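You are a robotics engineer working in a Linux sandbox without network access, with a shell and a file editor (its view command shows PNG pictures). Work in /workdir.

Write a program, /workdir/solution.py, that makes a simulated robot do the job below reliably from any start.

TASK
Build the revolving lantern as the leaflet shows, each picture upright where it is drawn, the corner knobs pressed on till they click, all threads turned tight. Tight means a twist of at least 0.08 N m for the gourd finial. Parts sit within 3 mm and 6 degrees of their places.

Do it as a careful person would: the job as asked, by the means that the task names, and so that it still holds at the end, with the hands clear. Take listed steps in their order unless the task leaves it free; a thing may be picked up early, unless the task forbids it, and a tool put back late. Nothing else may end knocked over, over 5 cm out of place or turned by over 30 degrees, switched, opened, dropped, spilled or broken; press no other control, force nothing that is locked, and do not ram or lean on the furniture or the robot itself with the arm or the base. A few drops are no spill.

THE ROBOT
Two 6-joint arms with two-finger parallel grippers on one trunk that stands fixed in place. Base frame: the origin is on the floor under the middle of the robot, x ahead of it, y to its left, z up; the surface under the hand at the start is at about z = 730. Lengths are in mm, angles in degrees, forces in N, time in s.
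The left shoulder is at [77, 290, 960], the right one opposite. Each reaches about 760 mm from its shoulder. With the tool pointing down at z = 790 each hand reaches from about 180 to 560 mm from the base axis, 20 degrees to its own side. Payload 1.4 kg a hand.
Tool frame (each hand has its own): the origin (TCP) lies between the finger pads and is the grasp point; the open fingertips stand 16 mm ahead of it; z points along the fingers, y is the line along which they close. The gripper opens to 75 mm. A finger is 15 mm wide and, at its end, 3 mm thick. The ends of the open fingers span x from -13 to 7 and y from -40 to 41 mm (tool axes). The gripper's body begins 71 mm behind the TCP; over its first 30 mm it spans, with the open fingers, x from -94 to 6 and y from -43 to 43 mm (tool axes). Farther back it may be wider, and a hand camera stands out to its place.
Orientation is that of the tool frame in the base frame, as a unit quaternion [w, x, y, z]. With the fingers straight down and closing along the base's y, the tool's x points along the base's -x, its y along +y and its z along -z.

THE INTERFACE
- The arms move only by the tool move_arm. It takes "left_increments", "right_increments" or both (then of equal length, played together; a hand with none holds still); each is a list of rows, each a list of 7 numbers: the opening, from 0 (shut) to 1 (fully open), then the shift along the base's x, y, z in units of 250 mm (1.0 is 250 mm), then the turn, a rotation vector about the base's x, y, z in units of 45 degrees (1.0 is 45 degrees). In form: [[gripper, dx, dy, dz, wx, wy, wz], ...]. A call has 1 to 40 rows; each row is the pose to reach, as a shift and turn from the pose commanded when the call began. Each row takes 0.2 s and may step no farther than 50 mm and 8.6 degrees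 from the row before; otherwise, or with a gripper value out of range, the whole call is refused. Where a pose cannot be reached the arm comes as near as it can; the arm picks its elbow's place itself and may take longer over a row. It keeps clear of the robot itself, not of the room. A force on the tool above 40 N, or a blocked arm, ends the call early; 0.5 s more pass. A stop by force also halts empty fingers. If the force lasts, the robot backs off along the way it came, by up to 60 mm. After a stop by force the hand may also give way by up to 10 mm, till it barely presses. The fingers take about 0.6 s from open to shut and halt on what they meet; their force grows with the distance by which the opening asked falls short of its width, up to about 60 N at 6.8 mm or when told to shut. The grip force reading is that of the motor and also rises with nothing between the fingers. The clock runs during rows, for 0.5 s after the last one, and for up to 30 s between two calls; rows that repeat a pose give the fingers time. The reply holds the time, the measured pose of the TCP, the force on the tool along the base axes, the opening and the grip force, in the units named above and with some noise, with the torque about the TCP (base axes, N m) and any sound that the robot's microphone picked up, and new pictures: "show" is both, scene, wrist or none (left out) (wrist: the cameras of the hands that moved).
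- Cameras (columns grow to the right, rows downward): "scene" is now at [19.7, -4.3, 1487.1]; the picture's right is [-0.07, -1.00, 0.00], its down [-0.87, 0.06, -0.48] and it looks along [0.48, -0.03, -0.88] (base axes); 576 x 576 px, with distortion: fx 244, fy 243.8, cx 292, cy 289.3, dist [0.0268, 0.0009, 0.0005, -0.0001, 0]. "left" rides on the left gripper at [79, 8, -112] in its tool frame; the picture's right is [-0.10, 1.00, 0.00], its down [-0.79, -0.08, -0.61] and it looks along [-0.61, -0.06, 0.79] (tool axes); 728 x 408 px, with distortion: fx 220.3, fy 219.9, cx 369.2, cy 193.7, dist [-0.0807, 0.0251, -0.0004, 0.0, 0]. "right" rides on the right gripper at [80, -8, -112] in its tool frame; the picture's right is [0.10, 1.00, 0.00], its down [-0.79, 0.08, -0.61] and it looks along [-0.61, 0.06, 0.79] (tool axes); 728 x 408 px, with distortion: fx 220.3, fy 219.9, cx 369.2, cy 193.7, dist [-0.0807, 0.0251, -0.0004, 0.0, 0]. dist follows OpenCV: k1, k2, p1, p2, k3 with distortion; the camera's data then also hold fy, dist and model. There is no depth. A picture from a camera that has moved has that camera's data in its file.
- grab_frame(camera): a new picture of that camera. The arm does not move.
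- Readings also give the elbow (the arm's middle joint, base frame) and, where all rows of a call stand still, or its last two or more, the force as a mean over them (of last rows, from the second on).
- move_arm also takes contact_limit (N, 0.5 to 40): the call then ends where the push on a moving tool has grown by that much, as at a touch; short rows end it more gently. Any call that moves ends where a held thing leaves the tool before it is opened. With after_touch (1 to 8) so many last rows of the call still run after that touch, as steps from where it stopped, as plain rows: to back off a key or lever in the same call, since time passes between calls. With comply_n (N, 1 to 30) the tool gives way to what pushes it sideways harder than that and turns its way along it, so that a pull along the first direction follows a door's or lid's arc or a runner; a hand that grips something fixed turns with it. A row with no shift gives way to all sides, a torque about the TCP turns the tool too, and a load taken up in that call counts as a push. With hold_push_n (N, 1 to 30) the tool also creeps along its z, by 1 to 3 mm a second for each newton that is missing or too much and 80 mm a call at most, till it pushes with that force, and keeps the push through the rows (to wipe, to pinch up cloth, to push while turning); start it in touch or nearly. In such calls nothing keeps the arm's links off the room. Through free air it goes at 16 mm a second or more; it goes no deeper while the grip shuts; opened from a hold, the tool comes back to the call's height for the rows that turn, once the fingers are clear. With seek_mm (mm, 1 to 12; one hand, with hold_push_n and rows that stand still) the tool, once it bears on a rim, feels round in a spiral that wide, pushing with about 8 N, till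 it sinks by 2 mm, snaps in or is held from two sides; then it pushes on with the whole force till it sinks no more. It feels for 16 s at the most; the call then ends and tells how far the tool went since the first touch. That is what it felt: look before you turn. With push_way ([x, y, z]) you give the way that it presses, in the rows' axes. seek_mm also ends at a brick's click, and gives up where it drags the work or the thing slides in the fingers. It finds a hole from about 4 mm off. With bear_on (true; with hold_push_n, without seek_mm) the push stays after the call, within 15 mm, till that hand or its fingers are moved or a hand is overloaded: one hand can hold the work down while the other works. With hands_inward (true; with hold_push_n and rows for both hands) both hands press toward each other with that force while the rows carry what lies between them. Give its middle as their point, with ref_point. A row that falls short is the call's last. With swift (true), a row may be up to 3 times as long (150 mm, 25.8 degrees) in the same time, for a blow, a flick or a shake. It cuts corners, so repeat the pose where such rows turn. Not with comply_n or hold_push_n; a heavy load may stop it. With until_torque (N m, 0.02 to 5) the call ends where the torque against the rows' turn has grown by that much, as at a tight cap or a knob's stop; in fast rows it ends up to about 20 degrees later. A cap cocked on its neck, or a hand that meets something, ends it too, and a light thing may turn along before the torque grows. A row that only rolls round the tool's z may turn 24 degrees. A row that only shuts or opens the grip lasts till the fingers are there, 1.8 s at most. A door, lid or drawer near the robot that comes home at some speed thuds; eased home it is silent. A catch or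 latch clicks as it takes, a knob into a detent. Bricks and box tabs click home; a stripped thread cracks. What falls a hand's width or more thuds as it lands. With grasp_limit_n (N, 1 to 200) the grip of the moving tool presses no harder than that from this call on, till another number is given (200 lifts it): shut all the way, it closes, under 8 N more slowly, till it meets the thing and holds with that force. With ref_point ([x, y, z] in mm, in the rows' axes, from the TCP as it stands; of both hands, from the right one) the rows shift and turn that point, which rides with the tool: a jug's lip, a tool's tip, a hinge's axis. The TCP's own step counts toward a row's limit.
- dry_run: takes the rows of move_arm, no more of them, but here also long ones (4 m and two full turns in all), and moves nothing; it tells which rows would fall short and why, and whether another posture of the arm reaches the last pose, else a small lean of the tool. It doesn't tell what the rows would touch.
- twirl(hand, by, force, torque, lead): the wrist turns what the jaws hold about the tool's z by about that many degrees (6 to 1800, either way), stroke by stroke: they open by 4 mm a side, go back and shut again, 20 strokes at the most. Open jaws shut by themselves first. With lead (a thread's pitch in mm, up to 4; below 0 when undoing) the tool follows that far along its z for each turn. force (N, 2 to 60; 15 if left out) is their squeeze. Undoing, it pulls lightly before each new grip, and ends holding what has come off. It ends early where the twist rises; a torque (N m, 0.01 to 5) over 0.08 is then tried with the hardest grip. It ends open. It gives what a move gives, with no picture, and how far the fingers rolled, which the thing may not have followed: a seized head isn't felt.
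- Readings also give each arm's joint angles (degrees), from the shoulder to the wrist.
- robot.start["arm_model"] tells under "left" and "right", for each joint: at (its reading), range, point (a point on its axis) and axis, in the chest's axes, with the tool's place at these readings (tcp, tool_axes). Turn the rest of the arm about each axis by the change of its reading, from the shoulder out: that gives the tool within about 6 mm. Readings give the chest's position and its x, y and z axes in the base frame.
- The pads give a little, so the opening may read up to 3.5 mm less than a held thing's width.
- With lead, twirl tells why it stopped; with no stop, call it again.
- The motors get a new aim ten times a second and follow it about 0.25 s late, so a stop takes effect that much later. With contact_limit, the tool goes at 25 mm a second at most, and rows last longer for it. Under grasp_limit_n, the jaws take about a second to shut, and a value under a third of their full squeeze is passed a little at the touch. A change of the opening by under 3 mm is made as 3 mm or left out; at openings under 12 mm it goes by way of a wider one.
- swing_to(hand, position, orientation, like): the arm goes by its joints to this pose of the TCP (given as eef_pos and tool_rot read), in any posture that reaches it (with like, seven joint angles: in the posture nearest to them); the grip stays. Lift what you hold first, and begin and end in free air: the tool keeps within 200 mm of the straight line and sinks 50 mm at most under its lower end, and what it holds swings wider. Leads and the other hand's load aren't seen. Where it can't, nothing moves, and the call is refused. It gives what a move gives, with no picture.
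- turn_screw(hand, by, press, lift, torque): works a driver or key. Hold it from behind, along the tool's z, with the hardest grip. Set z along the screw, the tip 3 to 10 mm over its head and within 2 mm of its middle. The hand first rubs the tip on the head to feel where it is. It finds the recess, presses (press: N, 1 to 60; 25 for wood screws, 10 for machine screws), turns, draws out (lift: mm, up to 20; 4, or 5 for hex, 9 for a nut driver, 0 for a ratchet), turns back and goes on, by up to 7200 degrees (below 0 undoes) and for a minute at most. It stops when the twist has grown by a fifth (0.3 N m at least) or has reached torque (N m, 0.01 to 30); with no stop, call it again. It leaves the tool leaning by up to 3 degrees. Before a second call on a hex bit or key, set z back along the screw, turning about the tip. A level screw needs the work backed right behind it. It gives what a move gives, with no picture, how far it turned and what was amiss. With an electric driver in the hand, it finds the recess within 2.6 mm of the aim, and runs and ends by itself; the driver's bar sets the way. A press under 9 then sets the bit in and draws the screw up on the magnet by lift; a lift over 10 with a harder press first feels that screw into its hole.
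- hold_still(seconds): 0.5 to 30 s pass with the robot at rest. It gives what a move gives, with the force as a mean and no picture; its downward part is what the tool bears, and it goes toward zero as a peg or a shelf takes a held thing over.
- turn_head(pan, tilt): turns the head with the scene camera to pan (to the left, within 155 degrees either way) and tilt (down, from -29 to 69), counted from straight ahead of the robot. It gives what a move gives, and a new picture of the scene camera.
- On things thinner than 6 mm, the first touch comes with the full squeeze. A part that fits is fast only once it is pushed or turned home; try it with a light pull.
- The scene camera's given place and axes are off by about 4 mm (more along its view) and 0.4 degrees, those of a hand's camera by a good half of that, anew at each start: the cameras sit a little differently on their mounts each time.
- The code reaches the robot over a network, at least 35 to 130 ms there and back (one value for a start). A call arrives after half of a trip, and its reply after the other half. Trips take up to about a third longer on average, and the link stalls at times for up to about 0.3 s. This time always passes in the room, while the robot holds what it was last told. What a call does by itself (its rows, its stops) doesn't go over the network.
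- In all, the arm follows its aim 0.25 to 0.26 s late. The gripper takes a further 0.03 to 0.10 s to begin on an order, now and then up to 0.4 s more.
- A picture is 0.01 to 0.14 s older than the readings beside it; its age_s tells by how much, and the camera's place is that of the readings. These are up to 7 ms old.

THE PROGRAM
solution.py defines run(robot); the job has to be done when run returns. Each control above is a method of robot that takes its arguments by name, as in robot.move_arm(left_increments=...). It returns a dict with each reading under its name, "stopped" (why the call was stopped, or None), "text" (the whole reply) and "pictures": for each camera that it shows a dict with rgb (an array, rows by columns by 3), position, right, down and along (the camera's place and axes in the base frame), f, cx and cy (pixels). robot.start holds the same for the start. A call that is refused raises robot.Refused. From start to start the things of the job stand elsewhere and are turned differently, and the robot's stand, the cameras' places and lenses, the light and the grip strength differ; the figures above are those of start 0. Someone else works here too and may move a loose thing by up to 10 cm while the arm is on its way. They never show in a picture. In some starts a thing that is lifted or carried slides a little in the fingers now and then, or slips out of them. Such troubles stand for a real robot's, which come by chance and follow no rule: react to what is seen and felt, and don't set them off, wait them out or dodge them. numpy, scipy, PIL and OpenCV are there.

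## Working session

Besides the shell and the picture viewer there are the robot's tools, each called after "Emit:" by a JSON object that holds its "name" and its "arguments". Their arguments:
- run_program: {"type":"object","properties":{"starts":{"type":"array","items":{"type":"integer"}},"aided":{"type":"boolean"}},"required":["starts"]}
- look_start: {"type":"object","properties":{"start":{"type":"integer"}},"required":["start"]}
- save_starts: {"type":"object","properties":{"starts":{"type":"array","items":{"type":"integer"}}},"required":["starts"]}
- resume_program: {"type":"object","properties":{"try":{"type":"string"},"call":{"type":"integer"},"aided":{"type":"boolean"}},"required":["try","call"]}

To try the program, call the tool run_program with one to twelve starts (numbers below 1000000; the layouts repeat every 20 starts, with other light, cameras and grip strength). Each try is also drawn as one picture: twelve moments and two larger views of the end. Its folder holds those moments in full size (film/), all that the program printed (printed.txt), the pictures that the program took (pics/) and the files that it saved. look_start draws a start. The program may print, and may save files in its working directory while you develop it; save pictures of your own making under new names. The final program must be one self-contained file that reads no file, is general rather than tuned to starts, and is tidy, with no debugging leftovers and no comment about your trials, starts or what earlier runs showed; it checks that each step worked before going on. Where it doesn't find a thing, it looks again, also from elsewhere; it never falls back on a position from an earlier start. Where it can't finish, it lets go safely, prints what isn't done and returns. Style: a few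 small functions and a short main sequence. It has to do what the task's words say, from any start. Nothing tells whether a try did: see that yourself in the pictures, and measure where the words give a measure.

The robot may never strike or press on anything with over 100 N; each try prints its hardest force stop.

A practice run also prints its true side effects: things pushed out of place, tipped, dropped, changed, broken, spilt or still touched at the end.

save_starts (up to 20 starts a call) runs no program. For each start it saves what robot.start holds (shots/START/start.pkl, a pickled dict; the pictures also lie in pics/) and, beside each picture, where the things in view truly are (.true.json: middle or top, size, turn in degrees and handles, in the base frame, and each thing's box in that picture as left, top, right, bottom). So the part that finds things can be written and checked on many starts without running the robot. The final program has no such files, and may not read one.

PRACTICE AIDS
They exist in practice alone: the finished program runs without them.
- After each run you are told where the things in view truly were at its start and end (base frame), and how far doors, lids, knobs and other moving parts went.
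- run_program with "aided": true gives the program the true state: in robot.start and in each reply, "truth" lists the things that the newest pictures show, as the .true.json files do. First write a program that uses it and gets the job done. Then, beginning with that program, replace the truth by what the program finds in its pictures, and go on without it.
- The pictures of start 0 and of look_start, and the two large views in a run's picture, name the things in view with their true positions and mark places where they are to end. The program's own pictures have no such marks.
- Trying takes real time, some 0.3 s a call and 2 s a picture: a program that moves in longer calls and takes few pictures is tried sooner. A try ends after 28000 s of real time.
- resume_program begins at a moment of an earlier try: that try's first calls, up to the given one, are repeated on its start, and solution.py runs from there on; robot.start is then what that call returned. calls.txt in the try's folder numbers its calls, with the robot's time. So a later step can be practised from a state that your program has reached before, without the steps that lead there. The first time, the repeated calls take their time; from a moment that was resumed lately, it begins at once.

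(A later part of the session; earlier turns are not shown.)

```bash
cd /workdir/dev; cat src/c_parts.py src/d_arm.py
```

```text
# ---------------------------------------------------------------- the parts, each in its own frame with z up

TABLE, TRAY, DECK = 730., 736., 754.
CORNERS = ((60, 60), (-60, 60), (-60, -60), (60, -60))
WELLS = ((0, 33), (0, -33))

BASE = Shape([(block(75, 75, -14, 0), None), (block(75, 75, -.1, 0), lacquer), (block(2, 36, -1, 2.5, 74.5), None)], [
    (loop[::-1], lacquer) for loop in [oblong(4.5, 35, 0, 70), ring(4.05, 0)]
    + [oblong(5.1, 5.1, 0, *corner) for corner in CORNERS] + [ring(19.6, 0, *well) for well in WELLS]])
CANDLE = Shape([(turned((17.5, 0), (19, 1.5), (19, 25)), None)], [(ring(18.5, 25), bright)])
SPINDLE = Shape([(turned((6, 12), (6, 99)), yellow), (turned((2.5, 0), (4, 3), (4, 12)), yellow),
                 (turned((2.7, 99), (2.7, 117), (1, 122)), None)])
SPINDLE_HOLDER = Shape([(turned((15, 0), (15, 10)), None)])
DRUM = Shape([(turned((7, 53), (7, 64)), yellow), (turned((40.5, 0), (40.5, 52)), None)],
             [(ring(40.5, 52), bright), (ring(3, 64)[::-1], bright)])
WHEEL = Shape([(turned((40, 0), (40, 7)), yellow), (turned((7, 0), (7, 17)), None)], [(ring(7, 17), red), (ring(3, 17)[::-1], lacquer)])
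GROOVE = ((9.05, -1.8, 13), (9.05, -1.8, 131), (9.05, 1.8, 131), (9.05, 1.8, 13))
POST = Shape([(block(9, 9, 12, 138), yellow), (Piece([*oblong(3.5, 3.5, 0), *block(5, 5, 2, 12).corners]), yellow),
              (turned((4, 138), (4, 152), (1.5, 160)), yellow)],
             [(carry(at(yaw=yaw), GROOVE), bright) for yaw in (0, 90, 180, 270)])
POST_HOLDER = Shape([(block(12, 12, 0, 10), yellow)])
FIELD = ((-46.5, -1.55, 6), (46.5, -1.55, 6), (46.5, -1.55, 118), (-46.5, -1.55, 118))
PANELS = {tint: Shape([(Piece([*oblong(52, 1.5, 0), *block(54.5, 1.5, 4, 124).corners]), yellow)],
                      [(oblong(50, 1.5, 124.1), bright)] + [(carry(at(yaw=yaw), FIELD), tint) for yaw in (0, 180)])
          for tint in (red, gold, blue, green)}
STILE = Shape([(block(4, 1.5, 4, 124, x=-50.5), wood)])
RACK = Shape([(block(43, 6, 0, 10), None)])
ROOF = Shape([(block(75, 75, 0, 8), None), (block(75, 75, 7.9, 8), lacquer), (turned((8.5, 8), (8.5, 20)), None),
              (turned((3, 20), (3, 30)), None)],
             [(loop[::-1], lacquer) for x, y in CORNERS for loop in (ring(4.6, 8, x, y), oblong(20, 20, 8, x * .483, y * .483))])
KNOB = Shape([(turned((9, 0), (9, 11), (7.6, 16), (4.3, 21.5)), gold)])
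FINIAL = Shape([(turned((11.5, 0), (12.5, 12), (6.5, 19)), gold), (turned((6, 19), (8.2, 24.4), (6.5, 28), (1, 34)), gold)])

FINGER = [(x, y, z) for z, low, high, thick in ((16, -3, 7, 3), (-14, -19, 7, 13), (-48, -45, 7, 24.5), (-71, -48, 7, 24.5))
          for x in (low, high) for y in (0, thick)]
FINGERS = [Shape([(Piece(np.array(FINGER) * (1, side, 1)), None)]) for side in (1, -1)]
PALM = Shape([(Piece([(x, y, z) for x in (-94, 7) for y in (-46, 46) for z in (-67, -240)]), None)])
HOUSING = Shape([(Piece([(x, y, z) for x, z in ((97, -96), (113, -117), (80, -150), (0, -200), (0, -110))
                         for y in (-32, 32)]), None)])
STAND = Shape([(block(125, 440, 800, 866, x=38), None)] + [(Piece([*ring(58, 860, 60, y, 12), *ring(58, 1200, 60, y, 12)]), None) for y in (300, -300)])


def hand(width):
    """The gripper's shapes with their frames in the tool's frame."""
    return [(FINGERS[0], at(y=width / 2)), (FINGERS[1], at(y=-width / 2)), (PALM, at())]


# ---------------------------------------------------------------- the arms

JOINTS = [0, 1, 3, 4, 5, 6]
DOWN = pose(turn=(0, 180, 0))
OPENING = 75.
BACKLASH = np.array([.18, .08, .05, .03, .1, .06])
FRICTION = np.array([.37, 1.35, .7, .5, .72, .6])
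STIFFNESS = np.array([80, 80, 80, 10, 10, 10])
HOME = np.array([0, 24.4, 81, 74.5, 89.4, 0])

# What an arm learns from pictures: its joints' offsets, its camera's shift and turn on the mount, the passing play of the
# joints, the shift of the whole arm, the lantern's place and yaw, and the shift and turn of a part in the fingers.
OFFSET, MOUNT, PLAY, SHIFT, SITE, SLIP = (slice(*ends) for ends in itertools.pairwise((0, 6, 12, 18, 21, 24, 30)))
SIGMAS = np.array([.4, .4, .5, 2.4, 1.4, 2.6, 2, 2, 2, .2, .2, .2, .1, .15, .15, .22, .14, .12, 1.8, 1.8, 2, *np.ones(9)])


class Trouble(Exception):
    """A step that did not work."""


class Lost(Trouble):
    """The lantern is not where it was."""


class Arm:
    """One arm. Its joints' true angles differ from the readings by offsets that are learnt from pictures."""

    def __init__(self, robot, side):
        self.robot, self.side = robot, side
        model, chest = robot.start['arm_model'][side], np.array(robot.start['chest position'])
        self.zero, self.limits = np.array(model['at'])[JOINTS], np.array(model['range'], float)[JOINTS]
        self.limits += (3, -3)
        self.limits[2, 0] = 22
        self.pivots, self.axes = np.array(model['point'])[JOINTS] + chest, unit(np.array(model['axis'])[JOINTS])
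        self.rest = pose(model['tcp'] + chest)
        self.rest[:3, :3] = Rotation.from_matrix(np.transpose(model['tool_axes'])).as_matrix()
        self.mount = inv(self.rest) @ Picture(robot.start['pictures'][side]).eye
        self.cast = colour_cast(robot.start['pictures'][side])
        self.read, self.sent, self.slack = self.zero.copy(), self.zero.copy(), np.zeros(6)
        self.lead, self.ways = np.array([-FRICTION, FRICTION]), np.ones(6)
        self.opening = self.width = min(robot.start[side + '_gripper_width'], OPENING)
        self.reply, self.load, self.clicked = robot.start, [], False
        self.home_slopes, self.sighted = self.chain(HOME)[1][:3], self.zero
        self.errors, self.spread = np.zeros(len(SIGMAS)), np.diag(SIGMAS ** 2)
        self.errors[SHIFT] = 1, 0, -4

    def chain(self, angles):
        """The tool's pose at these angles, and how it moves for each degree of each joint."""
        frame, pivots, axes = np.eye(4), np.zeros((6, 3)), np.zeros((6, 3))
        for j, change in enumerate(angles - self.zero):
            pivots[j], axes[j] = carry(frame, self.pivots[j]), frame[:3, :3] @ self.axes[j]
            swing = pose(turn=self.axes[j] * change)
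            swing[:3, 3] = self.pivots[j] - swing[:3, :3] @ self.pivots[j]
            frame = frame @ swing
        frame = frame @ self.rest
        return frame, np.c_[np.radians(np.cross(axes, frame[:3, 3] - pivots)), axes].T

    def truly(self, angles, errors=None):
        """Like chain, but where the tool truly is at these readings, which are about right at the home pose."""
        errors = self.errors if errors is None else errors
        frame, slopes = self.chain(angles + errors[OFFSET] + errors[PLAY] - self.slack)
        frame[:3, 3] += errors[SHIFT] - self.home_slopes @ errors[OFFSET]
        return frame, slopes

    def tool(self, errors=None):
        return self.truly(self.read, errors)[0]

    def lens(self, errors=None):
        """The camera's pose in the tool's frame."""
        shift, turn = (self.errors if errors is None else errors)[MOUNT].reshape(2, 3)
        return pose(shift) @ self.mount @ pose(turn=turn)

    def eye(self, errors=None):
        return self.tool(errors) @ self.lens(errors)

    def heading(self, point):
        """The direction from the shoulder to a point."""
        return np.degrees(np.arctan2(*(point[:2] - self.pivots[0, :2])[::-1]))

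    def solve(self, goal, angles=None):
        """The readings at which the tool truly is at goal, leaning where it must, and its miss in mm and degrees."""
        if angles is None:
            heading = self.heading(goal[:3, 3])
            roll = wrap(heading - yaw_of(goal @ pose(turn=(0, 180, 0))))
            angles = np.array([heading * self.axes[0, 2], 30, 80, 50, 90, np.clip(roll, -110, 110) * self.axes[0, 2]])
        weights, (low, high) = np.array([1, 1, 1, .7, .7, .7]), self.limits.T
        for _ in range(20):
            frame, slopes = self.truly(angles)
            miss = np.r_[goal[:3, 3] - frame[:3, 3], turn_of(goal @ inv(frame))]
            slopes, free = slopes * weights[:, None], np.ones(6, bool)
            for _ in range(3):
                step = np.linalg.solve(slopes.T @ slopes * np.outer(free, free) + .01 * np.eye(6),
                                       slopes.T @ (miss * weights) * free)
                stuck = (angles <= low) & (step < 0) | (angles >= high) & (step > 0)
                if not stuck.any():
                    break
                free &= ~stuck
            if np.abs(step).max() < .004:
                break
            angles = np.clip(angles + step * min(1, 25 / np.abs(step).max()), low, high)
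        return angles, norm(miss)

    def series(self, goals, angles=None):
        """The readings for poses that are taken in turn."""
        return [angles := self.solve(goal, angles)[0] for goal in goals]

    def note(self, reply):
        """Takes in a reply; the TCP's reading refines the rounded joint angles."""
        angles = np.array(reply[self.side + '_joint angles'])[JOINTS]
        frame, slopes = self.chain(angles)
        slopes = slopes[:3]
        miss = reply[self.side + '_eef_pos'] - frame[:3, 3]
        angles = angles + slopes.T @ np.linalg.solve(slopes @ slopes.T + 6 * np.eye(3), miss)
        self.slack = np.clip(self.slack + angles - self.read, -BACKLASH, BACKLASH)
        self.read, self.reply, self.width = angles, reply, reply[self.side + '_gripper_width']
        self.clicked |= 'snap' in reply['text']

    def send(self, path, still=3, **options):
        """Plays a list of commanded joint angles, a row each."""
        path = [np.clip(angles, *(self.limits + (-2.5, 2.5)).T) for angles in path]
        rows, last = [], self.sent
        for angles in path:
            before, after = self.chain(last)[0], self.chain(angles)[0]
            count = int(max(norm(after[:3, 3] - before[:3, 3]) / 42, norm(turn_of(after @ inv(before))) / 7.5)) + 1
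            rows += list(np.linspace(last, angles, count + 1)[1:])
            last = angles
        rows += [last] * still
        while rows:
            start, steps = self.chain(self.sent)[0], []
            while rows and len(steps) < 40 and (not steps or norm(steps[-1][4:]) < 3.3):
                self.sent = rows.pop(0)
                frame = self.chain(self.sent)[0]
                steps.append([float(self.opening / OPENING), *((frame[:3, 3] - start[:3, 3]) / 250).tolist(),
                              *(turn_of(frame @ inv(start)) / 45).tolist()])
            self.note(self.robot.move_arm(**{self.side + '_increments': steps}, **options))
            hitch = self.reply['stopped'] or 'out of reach' in self.reply['text'] and 'out of reach'
            if hitch:
                self.rebase()
                raise Trouble(f'{self.side} arm stopped: {hitch}')

    def reaches(self, stops):
        """Asks the robot whether the arm keeps clear of its own body through these joint readings."""
        start, rows, turn = self.chain(self.sent)[0], [], np.zeros(3)
        for angles in (*np.linspace(self.read, stops[0], 7)[1:], *stops[1:]):
            frame = self.chain(angles + (0, 2, 1, -.5, 0, 0))[0]
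            short = turn_of(frame @ inv(start))
            turn = min(short, short - 360 * unit(short), key=lambda way: norm(way - turn))
            rows.append([.5, *((frame[:3, 3] - start[:3, 3]) / 250).tolist(), *(turn / 45).tolist()])
        return 'short' not in self.robot.dry_run(**{self.side + '_increments': rows})['text']

    def follow(self, path, free=True, still=3, **options):
        """Leads the joints' readings along path, each pushed just far enough ahead to beat its friction."""
        path = np.array([self.read, *path])
        moves = np.diff(path, axis=0)
        ways = np.zeros_like(moves)
        for i in range(len(moves)):
            ahead = path[min(i + 3, len(moves))] - path[i]
            ways[i] = np.where(np.abs(ahead) > .03, np.sign(ahead), ways[i - 1])
        leads = self.lead.mean(0) + ways * (self.lead[1] - self.lead[0]) / 2
        slack = functools.reduce(lambda slack, move: np.clip(slack + move, -BACKLASH, BACKLASH), moves, self.slack)
        self.send(path[1:] + leads, still, **options)
        self.slack = slack
        if free:
            moved = (self.read - path[max(0, len(path) - 6)]) * ways[-1] > .12
            short = (path[-1] - self.read) * ways[-1] > .06
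            change = np.clip(path[-1] - self.read, -1, 1) * np.where(moved, .4, short * .8)
            self.lead[0] += change * np.where(ways[-1] < 0, 1, .15)
            self.lead[1] += change * np.where(ways[-1] > 0, 1, .15)

    def line(self, goal, step):
        """Joint readings along the straight line from where the tool is to goal."""
        start, angles, path = self.tool(), self.read, []
        shift, turn = goal[:3, 3] - start[:3, 3], turn_of(goal @ inv(start))
        count = int(max(norm(shift), norm(turn) * 5) / step) + 1
        for share in np.arange(1, count + 1) / count:
            frame = pose(turn=turn * share) @ start
            frame[:3, 3] = start[:3, 3] + shift * share
            angles, miss = self.solve(frame, angles)
            path.append(angles)
        if miss > 15:
            raise Trouble(f'{self.side} arm cannot reach {goal[:3, 3].round()}')
        return path

    def move(self, goal, step=15., **options):
        """Goes straight to goal, slowing down at the end."""
        path = self.line(goal, step)
        last = path[-2] if len(path) > 1 else self.read
        self.follow(path[:-1] + [last + (path[-1] - last) * share for share in (.5, .8, 1)], **options)

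    def gap(self, tool, cloud, width, load=()):
        """How far the hand and its load keep from the points of cloud, the robot's stand and the trays."""
        bodies = [*hand(width), (HOUSING, at()), *load]
        own = np.vstack([carry(tool @ frame, piece.corners) for shape, frame in bodies[2:] for piece in shape.pieces])
        skin = np.vstack([own, carry(tool, HOUSING.cloud[::5]), carry(tool, PALM.cloud[::15])])
        gaps = [own[:, 2].min() - TRAY] + [piece.gap(skin).min() for piece in STAND.pieces]
        cloud = cloud[norm(cloud - tool[:3, 3]) < 260]
        if len(cloud):
            gaps += [piece.gap(carry(inv(tool @ frame), cloud)).min() for shape, frame in bodies for piece in shape.pieces]
        return min(gaps)

    def route(self, stops):
        """Joint readings for each row of a way through stops, eased at each."""
        path = []
        for start, end in zip(stops, stops[1:]):
            before, after = self.chain(start)[0], self.chain(end)[0]
            rows = max(np.abs((end - start) / (5, 5, 6, 7, 7, 7.5)).max(), norm(turn_of(after @ inv(before))) / 7,
                       norm(after[:3, 3] - before[:3, 3]) / 38)
            if rows > .02:
                speeds = np.minimum(np.arange(1., rows + 3.5), 3)
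                speeds = np.minimum(speeds, speeds[::-1])
                path += [start + (end - start) * share for share in np.cumsum(speeds) / speeds.sum()]
        return path or [stops[-1]]

    def raised(self, angles, height):
        frame = self.truly(angles)[0]
        return angles if frame[2, 3] > height else self.solve(at(z=height - frame[2, 3]) @ frame, angles)[0]

    def swing(self, end, cloud=np.zeros((0, 3))):
        """Goes by the joints, as high as it takes to clear the points of cloud."""
        def gaps(path):
            return [self.gap(self.truly(angles)[0], cloud, max(self.width, self.opening), self.load)
                    for angles in path]

        wanted, best = min(22, min(gaps([self.read, end])) - 1), None
        low = min(self.chain(angles)[0][2, 3] for angles in (self.read, end))
        for height in np.r_[0, np.arange(low + 40, 1130, 35)]:
            path = self.route([self.read, self.raised(self.read, height), self.raised(end, height), end])
            fine = np.vstack([np.linspace(a, b, 3)[1:] for a, b in zip([self.read, *path], path)])
            least = min(gaps(fine))
            if best is None or least > best[0]:
                best = least, path
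            if least >= wanted:
                break
        log('swing', self.side, round(wanted), round(best[0]), round(height), len(best[1]))
        if best[0] < min(wanted, 5):
            raise Trouble(f'{self.side} arm finds no free way')
        self.follow(best[1])

    def stoop(self, goal, point, axis=(0, 0, 1), rise=28.):
        """Brings a point of the tool straight along axis until the tool is at goal.

        On the way the tool turns a little about that point, so that every joint is under way and none sticks.
        """
        end = self.solve(goal, self.read)[0]
        slopes = self.truly(end)[1]
        turns = np.array(list(itertools.product(np.arange(-2, 2.1, .5), repeat=3)))
        twists = np.c_[np.radians(np.cross(goal[:3, :3] @ point, turns)) - rise * np.array(axis), turns]
        moves = np.linalg.solve(slopes.T @ slopes + .002 * np.eye(6), slopes.T @ twists.T).T
        merits = np.abs(moves).min(1).clip(max=1.1) - .06 * norm(turns) + .3 * (moves * self.ways > 0).all(1)
        move = moves[merits.argmax()]
        self.ways = np.sign(move)
        path = end + self.ways * BACKLASH - self.slack - np.linspace(1, 0, int(rise / 4) + 1)[:, None] * move
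        back = np.array(self.route([self.read, path[0]])) + np.where(path[0] > self.read, self.lead[1], self.lead[0])
        self.send([*back, *(path + np.where(move > 0, self.lead[1], self.lead[0]))])
        self.slack = self.ways * BACKLASH
        log('   stoop', move, path[-1] - self.read)

    def loaded(self, angles, force, point=(0, 0, 0)):
        """The angles to ask for, so that the joints' springs bear down on a point of the tool with a force."""
        frame, slopes = self.truly(angles)
        levers = slopes[2] + np.radians(np.cross(slopes[3:].T, frame[:3, :3] @ point))[:, 2]
        return angles - force * np.degrees(np.degrees(levers) / 1000 / STIFFNESS)

    def press(self, point, forces, **options):
        self.send([self.loaded(self.read, force, point) for force in forces], **options)

    def rebase(self):
        """Makes the commanded pose a known one again, after the robot has changed it by itself."""
        self.sent = self.read.copy()
        frame = self.chain(self.sent)[0]
        self.note(self.robot.swing_to(hand=self.side, position=frame[:3, 3].tolist(), like=np.insert(self.sent, 2, 0).tolist(),
                                      orientation=np.roll(Rotation.from_matrix(frame[:3, :3]).as_quat(), 1).tolist()))

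    def grip(self, width, **options):
        """Moves the fingers, with the arm's joints eased so that they stay where they are."""
        self.opening = width
        self.send([self.read + self.lead.mean(0)], still=6, **options)
        return self.width

    def site(self, errors=None):
        """The lantern's frame, on the deck of its base."""
        x, y, yaw = (self.errors if errors is None else errors)[SITE]
        return at(x, y, DECK, yaw)

    def bodies(self):
        """The shapes of the hand and its load, with their frames in the tool's."""
        return [*hand(self.width), (HOUSING, at()), *self.load]

    def cloud(self, tool):
        return np.vstack([carry(tool @ frame, shape.cloud[::3]) for shape, frame in self.bodies()])

    def forget(self, unknowns, values, sigmas):
        self.errors[unknowns], self.spread[unknowns], self.spread[:, unknowns] = values, 0, 0
        self.spread[unknowns, unknowns] = np.diag(np.square(sigmas))

    def expect(self, site, shift, turn):
        self.forget(SITE, (*site[:2, 3], yaw_of(site)), (shift, shift, turn))

    def photo(self):
        """A new picture. What was known of the joints' play fades as far as they have moved since the last."""
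        keep = np.ones(len(SIGMAS))
        keep[PLAY], self.sighted = .8 * np.exp(-np.abs(self.read - self.sighted).max() / 15), self.read
        self.errors, self.spread = keep * self.errors, np.outer(keep, keep) * self.spread + np.diag((1 - keep ** 2) * SIGMAS ** 2)
        return Picture(self.robot.grab_frame(camera=self.side)['pictures'][self.side], self.cast)

    def learn(self, picture, shape, place, covers, unknowns, *doubts):
        """Learns from a shape whose frame in the camera's is place(errors). Tells whether it was seen.

        Some unknowns may have changed by the first of the doubts; a further one is taken if it fits clearly better.
        The covers, which may hide it, are given in the camera's frame.
        """
        best = None, None, .32
        for doubt in doubts:
            spread = self.spread.copy()
            spread[unknowns, unknowns] += np.diag(np.square(doubt))
            found = find(picture, shape, lambda x: place(self.errors + x), spread, covers)
            log('learn', self.side, 'slip' if unknowns == SLIP else 'site', round(found[2], 2), (self.errors + found[0])[unknowns], (self.errors + found[0])[:9])
            best = found if found[2] > best[2] + .1 else best
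            if best[2] > .8:
                break
        if best[0] is not None:
            self.errors, self.spread = self.errors + best[0], best[1]
        return best[0] is not None

    def sight(self, picture, shape, covers=(), drift=0.):
        """Learns from a picture of the lantern, which may have drifted by some mm. Tells whether it was seen."""
        covers = [(cover, inv(self.lens()) @ frame) for cover, frame in [*covers, *hand(self.width)]]
        return self.learn(picture, shape, lambda errors: inv(self.eye(errors)) @ self.site(errors), covers, SITE,
                          (drift, drift, drift / 2))
```

```bash
cd /workdir/dev; cat src/e_hand.py src/f_bench.py
```

```text
# ---------------------------------------------------------------- kinds of parts, and how to grip them

PINCH = (2, 0, 9)


@dataclasses.dataclass(eq=False)
class Kind:
    """How a kind of part is handled; heights are in its own frame."""
    name: str
    shape: Shape
    period: float               # it is gripped and set alike after this turn about z
    pinch: float                # height of the grip
    width: float                # what the jaws then hold
    opening: float
    squeeze: float
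    pitches: tuple              # how far the fingers may lean from the vertical, the best first
    depth: float                # how far it goes down into its seat
    lean: float = .3            # how crooked it may stand
    holder: Shape = Shape([])
    shifts: tuple = ((0, 0),)   # places of the grip, ahead and up, the best first
    aside: float = 0.           # how far from its side it is looked at
    front: Shape = None         # what the camera sees of it in the hand, if not all
    skirt: float = 0.           # how far it reaches down past the part of it that enters
    peek: float = 0.            # how far aside it is held to bring the lantern into view
    proud: float = 0.           # how far it stays above its seat until it is pressed or turned home
    traced: bool = False        # whether its edges help to find the lantern afterwards


KINDS = {kind.name: kind for kind in (
    Kind('candle', CANDLE, 15, 24, 38, 58, 15, (0, 15, -15, 30, -25), 12),
    Kind('spindle', SPINDLE, 15, 78, 12, 36, 30, (20, 10, 30, 0, 40, -10), 12, 1., SPINDLE_HOLDER),
    Kind('drum', DRUM, 15, 61, 14, 32, 20, (0, 15, 30, 45), 23, shifts=((-1.5, 0),), skirt=53),
    Kind('wheel', WHEEL, 15, 16, 14, 32, 20, (0, 15, 30), 12, shifts=((-1, 0),)),
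    Kind('post', POST, 90, 108, 18, 40, 40, (20, 30, 10, 0, 40), 12, 1., POST_HOLDER, ((0, 0), (0, 15)), traced=True),
    *(Kind(name, PANELS[tint], 180, 113, 3, 28, 30, (37, 44, 30, 50, 23), 126, 3., RACK, ((0, 0), (12, 0), (-20, 0)),
           aside=60, front=STILE, traced=True)
      for name, tint in (('star panel', red), ('carp panel', gold), ('moon panel', blue), ('lotus panel', green))),
    Kind('roof', ROOF, 90, 17, 16.5, 36, 50, (0, 15, 30, 40), 22, peek=150, traced=True),
    Kind('knob', KNOB, 15, 12, 18, 38, 40, (0, 10, 20, 30, 40, -10), 14, proud=2.5),
    Kind('finial', FINIAL, 15, 9, 24.5, 44, 20, (0, 10, -10), 8, shifts=((-2, 0),), proud=6))}


@dataclasses.dataclass(eq=False)
class Part:
    kind: Kind
    frame: np.ndarray           # where it stands, or stood before it was taken
    taken: np.ndarray = None    # its frame in the tool's as it was gripped
    held: np.ndarray = None     # the same now, while it is in the hand


@dataclasses.dataclass(order=True)
class Plan:
    """A way to move a part: its frame and its seat as turned for the grip, which is given in its frame."""
    effort: float
    frame: np.ndarray = dataclasses.field(compare=False)
    grip: np.ndarray = dataclasses.field(compare=False)
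    seat: np.ndarray = dataclasses.field(compare=False)
    look: np.ndarray = dataclasses.field(compare=False)


def aim(point, yaw, pitch=0., back=0., lean=0.):
    """The tool's pose with the fingertips' pinch on a point or back from it, pitched towards yaw."""
    return at(*point, yaw) @ pose(turn=(lean, -pitch, 0)) @ DOWN @ at(z=-back) @ at(*-np.array(PINCH))


def effort(arm, goals, cloud, width, strict):
    """How awkward it is for the arm to take these poses in turn."""
    total, angles = 0, None
    for goal in goals:
        angles, miss = arm.solve(goal, angles)
        room = np.minimum(angles - arm.limits[:, 0], arm.limits[:, 1] - angles)
        total += strict * miss + (np.maximum(10 - room, 0) ** 2).sum() / 10 + abs(angles[5]) / 60
        total += max(angles[2] - 134, 0) ** 2 / 4 + max(55 - angles[2], 0) ** 2 / 30
        if miss > 15:
            return total + 1000
        total += max(12 - arm.gap(arm.truly(angles)[0], cloud, width), 0) ** 2
    return total


def plans(arm, part, seat, cloud):
    """Ways to grip a part and to set it into a seat of the lantern, the easiest first."""
    kind, found, yaws = part.kind, [], np.arange(0, 360, max(part.kind.period, 30))
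    for (rank, pitch), (place, (along, up)) in itertools.product(enumerate(kind.pitches), enumerate(kind.shifts)):
        if len(found) > 8 and min(found).effort < 3 * (rank + place):
            continue
        grip = aim((along, 0, kind.pinch + up), 0, pitch)
        sets = [effort(arm, [arm.site() @ seat @ at(z=rise, yaw=yaw) @ grip for rise in (kind.depth + kind.skirt + 30, 0)],
                       cloud, kind.width + 12, 80) for yaw in yaws]
        for yaw in yaws if min(sets) < 1000 else ():
            frame = part.frame @ at(yaw=yaw)
            take = effort(arm, [frame @ grip, at(z=18) @ frame @ grip], cloud, kind.opening, 15)
            if take < 1000:
                look, side = min((effort(arm, [frame @ grip @ at(0, side, -70)], cloud, kind.opening, 3), side)
                                 for side in {kind.aside, -kind.aside})
                found.append(Plan(take + look / 2 + min(sets) + 3 * (rank + place), frame, grip,
                                  seat @ at(yaw=yaws[np.argmin(sets)]), frame @ grip @ at(0, side, -70)))
    return sorted(found)


def locate(arm, picture, shape, frame, sigmas, covers=(), pivot=0.):
    """Refines a shape's frame from a picture, all in the tool's frame. Returns it and the share of edges found."""
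    back = inv(arm.lens())

    def moved(x):
        return frame @ at(z=pivot) @ pose(x[:3], x[3:]) @ at(z=-pivot)

    covers = [(cover, back @ place) for cover, place in [*covers, *hand(arm.width)]]
    x, _, share = find(picture, shape, lambda x: back @ moved(x), np.diag(np.square(sigmas)), covers)
    log('locate', round(share, 2), x)
    return moved(x), share


# ---------------------------------------------------------------- the bench: what stands where

PARK = np.array([-40, 5, 85, 80, 90, -20.])
HANDY = (350, -55)
LOOKOUTS = ((135, 110, 160, 80), (120, 150, 160, 75), (150, 185, 160, 75), (120, 170, 225, 70), (-50, 185, 190, 10))


def grid(z, spacing=5.):
    """Points over the part of the table that the arms reach."""
    x, y = np.meshgrid(np.arange(150, 720, spacing), np.arange(-720, 560, spacing), indexing='ij')
    return np.stack([x, y, np.full(x.shape, z)], -1)


class Bench:
    """The arms, the loose parts, and the lantern as far as it is built."""

    def __init__(self, robot):
        self.robot, self.arms = robot, [Arm(robot, side) for side in ('left', 'right')]
        self.cast = colour_cast(robot.start['pictures']['scene'])
        self.loose, self.lantern, self.busy, self.lookout = None, BASE, None, None

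    def cloud(self, arm, but=None):
        """Points on all that is in the arm's way; before the survey, on all that might be."""
        if self.loose is None:
            points = grid(895., 25.).reshape(-1, 3)
            others = [points[norm(points[:, :2] - arm.site()[:2, 3]) > 190]]
        else:
            others = [carry(part.frame, part.kind.shape.cloud) for part in self.loose if part is not but and part.held is None]
        other = self.other(arm)
        return np.vstack([carry(arm.site(), self.lantern.cloud), other.cloud(other.tool()), *others])

    def other(self, arm):
        return self.arms[arm is self.arms[0]]

    def nearest(self, point):
        return min(self.arms, key=lambda arm: norm(arm.pivots[0, :2] - point[:2]))

    def park(self, but=None):
        for arm in self.arms:
            if arm is not but and np.abs(arm.read - PARK).max() > 10:
                arm.swing(PARK, self.cloud(arm))
        self.busy, self.lookout = but, None

    def post_lookout(self, arm, goals):
        """Brings the other hand to where it sees the lantern from the side, clear of the arm at these poses."""
        other = self.other(arm)
        side, cloud = np.sign(other.pivots[0, 1]), np.vstack([self.cloud(other), *map(arm.cloud, goals)])
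        for x, y, z, yaw in LOOKOUTS:
            angles, miss = other.solve(aim(other.site()[:3, 3] + (x, side * y, z), -side * yaw, 20))
            if miss < 25 and other.gap(other.truly(angles)[0], cloud, 12) > 40:
                if np.abs(other.read - angles).max() > 5:
                    if not other.reaches([angles]):
                        continue
                    other.opening = 12
                    other.swing(angles, self.cloud(other))
                log('lookout', x, y, z)
                self.lookout = other
                return
        self.park(arm)

    def relay(self, arm, errors=None):
        """The arm's tool in the frame of the lookout's tool, by way of the lantern that both have seen."""
        return inv(self.lookout.tool()) @ self.lookout.site() @ inv(arm.site(errors)) @ arm.tool(errors)

    def overview(self):
        self.park()
        return Picture(self.robot.grab_frame(camera='scene')['pictures']['scene'], self.cast)

    def peer(self, arm, goal):
        """A picture by the open hand at goal, or None if it cannot get there."""
        (angles, miss), cloud = arm.solve(goal), self.cloud(arm)
        self.park(arm)
        if miss < 60 and arm.gap(arm.truly(angles)[0], cloud, OPENING, arm.load) > 20 and arm.reaches([angles]):
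            arm.opening = arm.opening if arm.load else OPENING
            arm.swing(angles, cloud)
            return arm.photo()
        log('no view', goal[:3, 3], round(miss))

    def view(self, arm, turn=0., pitch=25., back=80., lean=0., drift=1.):
        """Looks at the lantern, turned from the arm's own side. Tells whether it was seen."""
        top = arm.site()[:3, 3] + (0, 0, self.lantern.cloud[:, 2].max())
        picture = self.peer(arm, aim(top, arm.heading(top) + turn, pitch, back, lean))
        return picture is not None and arm.sight(picture, self.lantern, arm.load, drift)

    def learn(self, arm, views):
        """Learns the arm's errors from views of the base."""
        if sum(self.view(arm, *view, drift=0.) for view in views) < 2:
            raise Trouble(f'the {arm.side} hand does not see the base')

    def watch(self, arm):
        """Makes sure where the lantern is."""
        if not any(self.view(arm, turn, pitch, drift=drift) for turn, pitch, drift in ((0, 25, 1.5), (25, 35, 5), (-25, 15, 8))):
            raise Lost('the lantern is not where it was')

    def find_lantern(self):
        """Finds the lantern in the head's picture, which it returns."""
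        picture = self.overview()
        if self.loose is None:
            picture.claim(ROOF, hunt(picture, ROOF, red, 90, grid(TRAY).reshape(-1, 3), 1)[0][1])
        for part in self.loose or ():
            picture.claim(part.kind.shape, part.frame)
        spots, before = grid(DECK).reshape(-1, 3), self.arms[1].site()
        if self.lantern is not BASE:
            spots = spots[norm(spots - before[:3, 3]) < 130]
        score, frame = hunt(picture, self.lantern, red, 360, spots, 1)[0]
        if self.lantern is not BASE:
            frame = at(*frame[:3, 3], yaw_of(before) + wrap(yaw_of(inv(before) @ frame), 90))
        log('lantern', round(score, 2), frame[:2, 3], yaw_of(frame))
        for arm in self.arms:
            arm.expect(frame, 6, 3)
        return picture

    def survey(self, names):
        pictures = [self.overview()]
        for arm in self.arms:
            side = np.sign(arm.pivots[0, 1])
            for x, y, yaw in ((300, 230, -10), (300, 420, 10)):
                picture = self.peer(arm, aim((x, side * y, 935), side * yaw))
                if picture:
                    picture.eye = arm.eye()
                    pictures.append(picture)
        self.loose = identify(pictures, self, names)
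```

```bash
cd /workdir/dev; cat src/g_steps.py src/h_main.py
```

```text
# ---------------------------------------------------------------- taking and setting a part

FIRM, SLID = np.array([1, .6, 1, .3, 1, .3]), np.array([2, 0, 5, 0, 5, 0])


def spot(bench, arm, part, shape, shift, turn):
    """Looks at a part that stands before the open hand, and notes where it is."""
    kind, back = part.kind, inv(arm.tool())
    covers = [(STAND, back)] + [(other.kind.shape, back @ other.frame) for other in bench.loose
                                if other is not part and norm(other.frame[:3, 3] - part.frame[:3, 3]) < 160]
    sigmas = *shift, 1, kind.lean, kind.lean if kind.period < 180 else .2, turn if kind.period > 15 else .01
    seen, share = locate(arm, arm.photo(), shape, back @ part.frame, sigmas, covers)
    if share < .4:
        raise Trouble(f'the {kind.name} is not where it was')
    part.frame = arm.tool() @ seen


def approach(bench, arm, part, seat, skip):
    """Brings the open hand before the part and looks at it closely. Returns the plan for it."""
    kind = part.kind
    for shift, turn in ((9, 20 if kind.period == 90 and kind.holder.solids else 4), (4, 4), (4, 4)):
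        usable = (plan for plan in plans(arm, part, seat, bench.cloud(arm, part))[:12]
                  if arm.reaches(arm.series([plan.look, plan.frame @ plan.grip]))
                  and arm.reaches(arm.series([arm.site() @ plan.seat @ at(z=rise) @ plan.grip for rise in (kind.depth + 30, 0)])))
        choice = list(itertools.islice(usable, skip + 1))
        if not choice:
            raise Trouble(f'the {kind.name} is out of reach')
        plan, arm.opening = choice[-1], kind.opening
        log('plan', round(plan.effort), 'pitch', round(np.degrees(np.arccos(-plan.grip[2, 2]))), plan.grip[:3, 3], 'yaws', round(yaw_of(plan.frame)), round(yaw_of(plan.seat)), arm.solve(plan.frame @ plan.grip)[0])
        arm.swing(arm.solve(plan.look)[0], bench.cloud(arm))
        part.frame = plan.frame
        spot(bench, arm, part, kind.shape + kind.holder, (shift, shift), turn)
        change = inv(plan.frame) @ part.frame
        if norm(change[:3, 3]) < 12 and (kind.period == 15 or abs(yaw_of(change)) < 6):
            return plan
    raise Trouble(f'the {kind.name} does not stand still')


def holds(arm, kind):
    return max(kind.width - 2.9, 1.2) < arm.width < kind.width + 1.5


def seen_from(frame, bodies):
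    return [(shape, frame @ place) for shape, place in bodies]


def regard(bench, arm, part, near=True):
    """Looks at the part in the hand, which may have slid, and if near, at the lantern, also by the lookout.

    Tells whether the part was seen from two sides.
    """
    kind, picture, other, back = part.kind, arm.photo(), bench.lookout, inv(arm.lens())
    if not holds(arm, kind):
        raise Trouble(f'the {kind.name} is not in the hand as it should be')

    def slid(errors):
        return back @ part.taken @ at(z=kind.pinch) @ pose(*errors[SLIP].reshape(2, 3)) @ at(z=-kind.pinch)

    def note():
        part.held = arm.lens() @ slid(arm.errors)
        arm.load = [(kind.shape, part.held)]

    arm.forget(SLIP, 0, FIRM)
    covers = seen_from(back, hand(arm.width)) + [(bench.lantern, inv(arm.eye()) @ arm.site())]
    if arm.learn(picture, kind.front or kind.shape, slid, covers, SLIP, 0 * FIRM, SLID) or not arm.load:
        note()
    found, twice = near and arm.sight(picture, bench.lantern, arm.load, drift=.7), False
    if near and other:
        picture = other.photo()
        if other.sight(picture, bench.lantern, seen_from(bench.relay(arm), arm.bodies()), drift=.7):
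            lantern = inv(other.eye()) @ other.site()
            covers = seen_from(inv(other.lens()), hand(other.width) + seen_from(bench.relay(arm), arm.bodies()[:-1]))
            found = True
            twice = arm.learn(picture, kind.shape, lambda errors: lantern @ inv(arm.site(errors)) @ arm.eye(errors) @ slid(errors),
                              covers + [(bench.lantern, lantern)], SLIP, FIRM * (1, 0, 1, 0, .7, 0), SLID)
    if twice:
        note()
        part.taken = part.held
    if near and not found and (other or not kind.peek):
        raise Lost('the lantern is not where it was')
    return twice


def take(bench, arm, part, grip):
    """Looks at the part once more from just above, grips it and lifts it off its place."""
    kind, nudge = part.kind, np.zeros(3)
    above = np.clip(kind.shape.cloud[:, 2].max() - kind.pinch + 10, 14, 36)
    for back in (above, 0, 0, 0):
        goal = part.frame @ grip @ at(z=-back)
        arm.stoop(at(*nudge) @ goal, PINCH, -goal[:3, 2])
        lag = carry(goal, PINCH) - carry(arm.tool(), PINCH)
        nudge += lag.clip(-5, 5) * .8
        log('at grip', back, lag)
        if back:
            spot(bench, arm, part, kind.front or kind.shape + kind.holder, (.5 if kind.front else 2, 2), 1)
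        elif norm(lag) < 2.2:
            break
    width = arm.grip(0, grasp_limit_n=kind.squeeze)
    log('gripped', kind.name, width, arm.reply[arm.side + '_gripper_force'], (inv(goal) @ arm.tool())[:3, 3])
    arm.clicked = False
    if not holds(arm, kind):
        raise Trouble(f'the fingers missed the {kind.name}')
    held = inv(arm.tool()) @ part.frame
    if kind.period > 15:
        held = at(*PINCH) @ pose(turn=turn_of(inv(held @ grip)) * (1, 0, 1)) @ at(*-np.array(PINCH)) @ held
    part.held = part.taken = at(y=-carry(held, carry(grip, PINCH))[1]) @ held
    arm.move(at(z=25) @ goal, 6)
    regard(bench, arm, part, near=False)


def insert(bench, arm, part, seat):
    """Sets the held part into its seat, as far as it goes without force.

    It is lowered only a little past the rim at first. If it rests there, it is looked at, lifted and aimed afresh.
    """
    kind, nudge, bias, rests = part.kind, np.zeros(3), np.zeros(3), 0
    tip = (0, 0, kind.skirt)

    def goal(shift):
        return at(*shift + nudge - bias) @ arm.site() @ seat @ inv(part.held)

    def place():
        return carry(arm.tool() @ part.held, tip) + bias - carry(arm.site() @ seat, tip)

    def lower(shift, afresh):
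        if afresh:
            arm.stoop(goal(shift), carry(part.held, tip))
        else:
            arm.move(goal(shift), 6, free=False)
        log('lower', shift, 'lag', place() - shift, turn_of(arm.tool() @ part.held @ inv(arm.site() @ seat)), arm.reply[arm.side + '_ft_force'])
        return place() - shift

    up = np.array([0, 0, 1.])
    over = up * (kind.depth + kind.skirt + 30)
    bench.post_lookout(arm, [goal(over), goal(0 * up)])
    if kind.peek:
        arm.swing(arm.solve(goal(over + unit(arm.pivots[0] * (0, 1, 0)) * kind.peek))[0], bench.cloud(arm))
        regard(bench, arm, part)
    arm.swing(arm.solve(goal(over))[0], bench.cloud(arm))
    regard(bench, arm, part)
    log('over', place())
    if kind.skirt:
        arm.move(goal(up * (kind.depth + 30)), 8)
    for _ in range(3):
        lag = lower(up * (kind.depth + 5), True)
        nudge -= lag.clip(-5, 5) * .8
        regard(bench, arm, part)
        log('hover', place())
        if norm(lag) < 2.5 and norm(place()[:2]) < 3.5:
            break
    for turn in range(14):
        aside = carry(at(yaw=137.5 * turn), (.8 * np.sqrt(max(turn - 1, 0)), 0, 0))
        for stage, height in enumerate(np.unique(np.maximum(kind.depth - np.array([6, 13, 999]), kind.proud - 3))[::-1]):
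            lag = lower(aside + up * height, stage == 0)
            if lag[2] > 3.2:
                break
            if stage and height > 50:
                regard(bench, arm, part)
                log('entered', place())
                if norm(place()[:2]) > 3.5:
                    break
        twice = regard(bench, arm, part)
        log('END', twice, place(), turn_of(arm.tool() @ part.held @ inv(arm.site() @ seat)))
        if place()[2] < kind.proud + min((kind.depth - kind.proud) / 2, 5) and norm(place()[:2]) < 5:
            return
        log('STUCK')
        if place()[2] < kind.depth - 5:
            arm.move(goal(up * (kind.depth + 5)), 6)
        else:
            sight = carry(arm.tool() @ part.held, tip) - arm.eye()[:3, 3]
            rests += 1
            bias = (bias + sight / sight[2] * np.clip(kind.depth - place()[2], -3, 3) / min(rests, 2)) * (not twice)
            nudge[:2] -= lag[:2].clip(-3, 3) * .5
    raise Trouble(f'the {kind.name} does not go into its seat')


def withdraw(arm, opening, rise=60.):
    """Opens the fingers and draws them off upward."""
    arm.load = []
    arm.grip(max(opening, arm.opening))
    arm.move(at(z=rise) @ arm.tool(), 8)


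def let_go(arm, part):
    arm.follow([arm.read], free=False)
    withdraw(arm, part.kind.width + 12, 30)
    part.held = None


def put_back(bench, arm, part):
    """Returns the held part to the place it came from."""
    goal = part.frame @ inv(part.held)
    arm.swing(arm.solve(at(z=30) @ goal)[0], bench.cloud(arm))
    arm.stoop(at(z=-2) @ goal, part.held[:3, 3])
    let_go(arm, part)


def press_home(bench, arm, part, seat):
    """Presses the held knob down, harder each time, until it clicks."""
    arm.grip(0, grasp_limit_n=60)
    for force in (11, 15, 19, 23, 27, 31):
        with contextlib.suppress(Trouble):
            arm.press(part.held[:3, 3], (force - 5, force - 2, force))
        log('press', force, (inv(arm.site() @ seat) @ arm.tool() @ part.held)[:3, 3], arm.reply[arm.side + '_ft_force'])
        if arm.clicked:
            break
    arm.press(part.held[:3, 3], (force * .5, 0))
    if not arm.clicked:
        raise Trouble('the knob did not click')


def screw_home(bench, arm, part, seat):
    """Turns the finial down, stroke by stroke, until the twist stays well over what is asked."""
    kind, twists, rise = part.kind, [], part.kind.proud

    def roll():
        return wrap(yaw_of(arm.tool() @ DOWN) - arm.heading(arm.site()[:3, 3]))

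    def goal(turn=0.):
        return at(*(arm.site() @ seat)[:3, 3], yaw_of(arm.tool() @ part.held) + turn) @ at(z=rise) @ inv(part.held)

    def swivel(turn, force=0.):
        path = arm.series([goal(share) for share in np.linspace(0, turn, int(abs(turn) / 6) + 2)[1:]], arm.read)
        arm.follow([arm.loaded(angles, force) for angles in path], free=not force, still=2)

    for stroke in range(20):
        for _ in range(12):
            if roll() < -80:
                break
            rising = len(twists) > 6 and max(twists[-2:]) > np.median(twists) + .07
            swivel(max(-15 if rising else -60, -92 - roll()), 3 if stroke else 5)
            twists.append(arm.reply[arm.side + '_ft_torque'][2])
            log('twist', round(roll()), twists[-1], arm.width, (inv(arm.site() @ seat) @ arm.tool() @ part.held)[:3, 3], arm.reply[arm.side + '_ft_force'])
            if len(twists) > 9 and sum(twist > np.median(twists) + .095 for twist in twists[-5:]) >= 3:
                return
        arm.follow([arm.read], free=False)
        arm.grip(kind.width + 14)
        part.held = inv(aim((-2, 0, kind.pinch), 0))
        swivel(90 - roll())
        picture = arm.photo()
        arm.sight(picture, bench.lantern, [(kind.shape, part.held)], drift=2)
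        seen, share = locate(arm, picture, kind.shape, inv(arm.tool()) @ goal() @ part.held, (.4, .4, 1.5, .1, .1, .01))
        rise = np.clip((inv(arm.site() @ seat) @ arm.tool() @ seen)[2, 3], 0, kind.proud)
        log('finial', round(rise, 1), seen[:3, 3] - part.held[:3, 3])
        if norm((seen - part.held)[:2, 3]) > 1.5 or abs((seen - part.held)[2, 3]) > 3:
            arm.stoop(goal(), PINCH, rise=16)
        if abs(arm.grip(0, grasp_limit_n=22) - kind.width) > 2.5:
            raise Trouble('the finial is off its stud')
    raise Trouble('the finial does not get tight')


def inspect(bench, arm, part, seat):
    """Looks whether the part that was let go stands in its seat."""
    arm.move(arm.tool() @ at(z=-50))
    for viewer in filter(None, (bench.lookout, arm)):
        picture, shape = viewer.photo(), part.kind.shape
        covers = [] if viewer is arm else seen_from(bench.relay(arm), arm.bodies())
        viewer.sight(picture, bench.lantern, covers + [(shape, inv(viewer.tool()) @ viewer.site() @ seat)], drift=1)
        site = inv(viewer.tool()) @ viewer.site()
        seen, share = locate(viewer, picture, shape, site @ seat, (1, 1, 3, 1, 1, 1), covers + [(bench.lantern, site)])
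        miss = inv(site @ seat) @ seen
        log('inspect', viewer.side, part.kind.name, round(share, 2), miss[:3, 3], turn_of(miss))


# ---------------------------------------------------------------- the base

FAR_VIEWS = ((0, 15, 190, 0), (45, 15, 160, 10), (-50, 15, 160, -10))
NEAR_VIEWS = ((-10, 25, 140, 0), (60, 0, 80, 10), (-75, 0, 100, -10))


def handy_site(picture, base):
    """A free place on the table where both arms reach the lantern well."""
    picture.free[:] = 1
    picture.claim(Shape([(block(90, 90, -24, 0), None)]), base)
    points = grid(TABLE)
    pixels = picture.pixels(carry(inv(picture.eye), points))
    hues = np.diff(np.log(cv2.blur(picture.colours(pixels), (3, 3)) + 10))
    under = look_up(picture.free, pixels) < .5
    around = ~under & (norm(points[..., :2] - base[:2, 3]) < 125)
    bare = under | (norm(hues - np.median(hues[around], 0)) < .09)
    room = 5 * cv2.distanceTransform(cv2.medianBlur(bare.astype('u1'), 3), cv2.DIST_L2, 5)
    cost = norm(points[..., :2] - HANDY) + 10 * np.maximum(100 - room, 0)
    return points.reshape(-1, 3)[cost.argmin(), :2]


def shift_base(bench, arm, place):
    """Lifts the base by the bridge between its wells, takes it to a place, and turns it as far as the arm can."""
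    site, options = arm.site(), []
    yaw = yaw_of(site)
    for side, pitch, whole, share in itertools.product((0, 180), (0, 15, -15, 30), (-yaw, np.copysign(360, yaw) - yaw), (1, .7, .4, 0)):
        grip, turn = aim((0, 0, -1), side, pitch), whole * share
        stops = [at(*site[:2, 3], DECK, yaw), at(*site[:2, 3], DECK + 22, yaw)]
        stops += [at(*place, DECK + 22, yaw + step) for step in np.linspace(0, turn, 6)] + [at(*place, DECK, yaw + turn)]
        if abs(turn) < 230:
            cost = effort(arm, [stop @ grip for stop in stops], np.zeros((0, 3)), 30, 15) + abs(pitch) / 3 + abs(turn) / 20
            options.append((cost + (share < 1) * (60 + abs(wrap(yaw + turn)) / 4), grip, stops))
    for cost, grip, stops in sorted(options, key=lambda option: option[0])[:8]:
        if arm.reaches(arm.series([stop @ grip for stop in stops])):
            break
    log('shift', round(cost), 'pitch', round(np.degrees(np.arccos(-grip[2, 2]))), round(yaw), '->', round(yaw_of(stops[-1])), place)
    arm.opening = 50
    arm.swing(arm.solve(at(z=60) @ site @ grip)[0], bench.cloud(arm))
    if not arm.sight(arm.photo(), BASE, drift=1):
        raise Trouble('the base is not where it was')
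    arm.stoop(arm.site() @ grip @ at(z=-16), PINCH)
    if not arm.sight(arm.photo(), BASE, drift=1):
        raise Trouble('the base is not where it was')
    arm.stoop(arm.site() @ grip, PINCH)
    width = arm.grip(0, grasp_limit_n=40)
    log('base width', width)
    if abs(width - 26.5) < 2.5:
        path = []
        for before, after in zip(stops, stops[1:]):
            count = int(max(norm((after - before)[:3, 3]) / (4 if after[2, 3] != before[2, 3] else 15), abs(yaw_of(inv(before) @ after)) / 6)) + 1
            for share in np.arange(1, count + 1) / count:
                path.append(at(*(before + (after - before) * share)[:3, 3], yaw_of(before) + yaw_of(inv(before) @ after) * share) @ grip)
        arm.follow(arm.series(path, arm.read), free=False)
        log('carried', arm.width, (inv(stops[-1]) @ arm.tool() @ inv(grip))[:3, 3], arm.reply[arm.side + '_ft_force'])
        arm.expect(arm.tool() @ inv(grip), 3, 3)
    withdraw(arm, 48, 80)
    if not arm.sight(arm.photo(), BASE):
        raise Trouble('the base is not where it was put')


def set_base(bench):
    """Puts the base where both arms reach it, its plate to the far side, and lets both learn their errors on it."""
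    left, right = bench.arms
    for _ in range(4):
        try:
            place = handy_site(bench.find_lantern(), right.site())
            bench.learn(right, FAR_VIEWS)
            for _ in range(4):
                if norm(right.site()[:2, 3] - place) > 20 or abs(yaw_of(right.site())) > 6:
                    shift_base(bench, right, place)
            bench.learn(right, NEAR_VIEWS)
            left.expect(right.site(), 4, 1)
            bench.learn(left, FAR_VIEWS + NEAR_VIEWS)
            return
        except Trouble as trouble:
            log('TROUBLE', trouble)
            withdraw(bench.busy, 48)
    raise Trouble('the base cannot be put in place')


# ---------------------------------------------------------------- the job

STEPS = [*(('candle', at(*well, -12)) for well in WELLS), ('spindle', at(z=-12)), ('drum', at(z=34)), ('wheel', at(z=98)),
         *(('post', at(x, y, -12)) for y in (-60, 60) for x in (60, -60)),
         ('moon panel', at(-60, 0, 0, 90)), ('carp panel', at(0, 60)), ('star panel', at(60, 0, 0, 90)), ('lotus panel', at(0, -60)),
         ('roof', at(z=126)), *(('knob', at(x, y, 134)) for y in (60, -60) for x in (-60, 60)), ('finial', at(z=148))]
FASTEN = {'knob': press_home, 'finial': screw_home}


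def recover(bench, arm, part, seat, steps, lost):
    """After a hitch, gets clear and looks afresh where things are."""
    bare = bench.lantern is BASE
    if part.held is not None and holds(arm, part.kind):
        height = (inv(arm.site() @ seat) @ arm.tool() @ part.held)[2, 3]
        arm.move(at(z=max(part.kind.depth + part.kind.skirt + 25 - height, 10)) @ arm.tool(), 8)
        if lost and bare:
            put_back(bench, arm, part)
    elif bench.busy is arm:
        part.held = None
        withdraw(arm, part.kind.opening)
    if lost:
        set_base(bench) if bare else bench.find_lantern()
    if part.held is None:
        bench.survey([name for name, _ in steps])


def install(bench, steps):
    """Does the first of the steps."""
    (name, seat), part, hitch = steps[0], None, None
    log('=====', name)
    for attempt in range(6):
        try:
            if hitch:
                recover(bench, arm, part, seat, steps, isinstance(hitch, Lost))
            if part is None or part.held is None:
                part = min((part for part in bench.loose if part.kind.name == name), key=lambda part: part.frame[0, 3])
                arm, kind = bench.nearest(part.frame[:3, 3]), part.kind
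                if bench.busy is not arm or hitch:
                    bench.watch(arm)
                plan = approach(bench, arm, part, seat, attempt // 2)
                take(bench, arm, part, plan.grip)
            insert(bench, arm, part, plan.seat)
            if name in FASTEN:
                FASTEN[name](bench, arm, part, plan.seat)
            let_go(arm, part)
            inspect(bench, arm, part, plan.seat)
            bench.loose.remove(part)
            bench.lantern += kind.shape.moved(plan.seat, kind.traced)
            return
        except Trouble as trouble:
            log('TROUBLE', trouble)
            hitch = trouble
    raise Trouble(f'the {name} cannot be fitted')


def run(robot):
    bench, steps = Bench(robot), list(STEPS)
    set_base(bench)
    bench.survey([name for name, _ in steps])
    while steps:
        install(bench, steps)
        steps.pop(0)
    bench.park()
```

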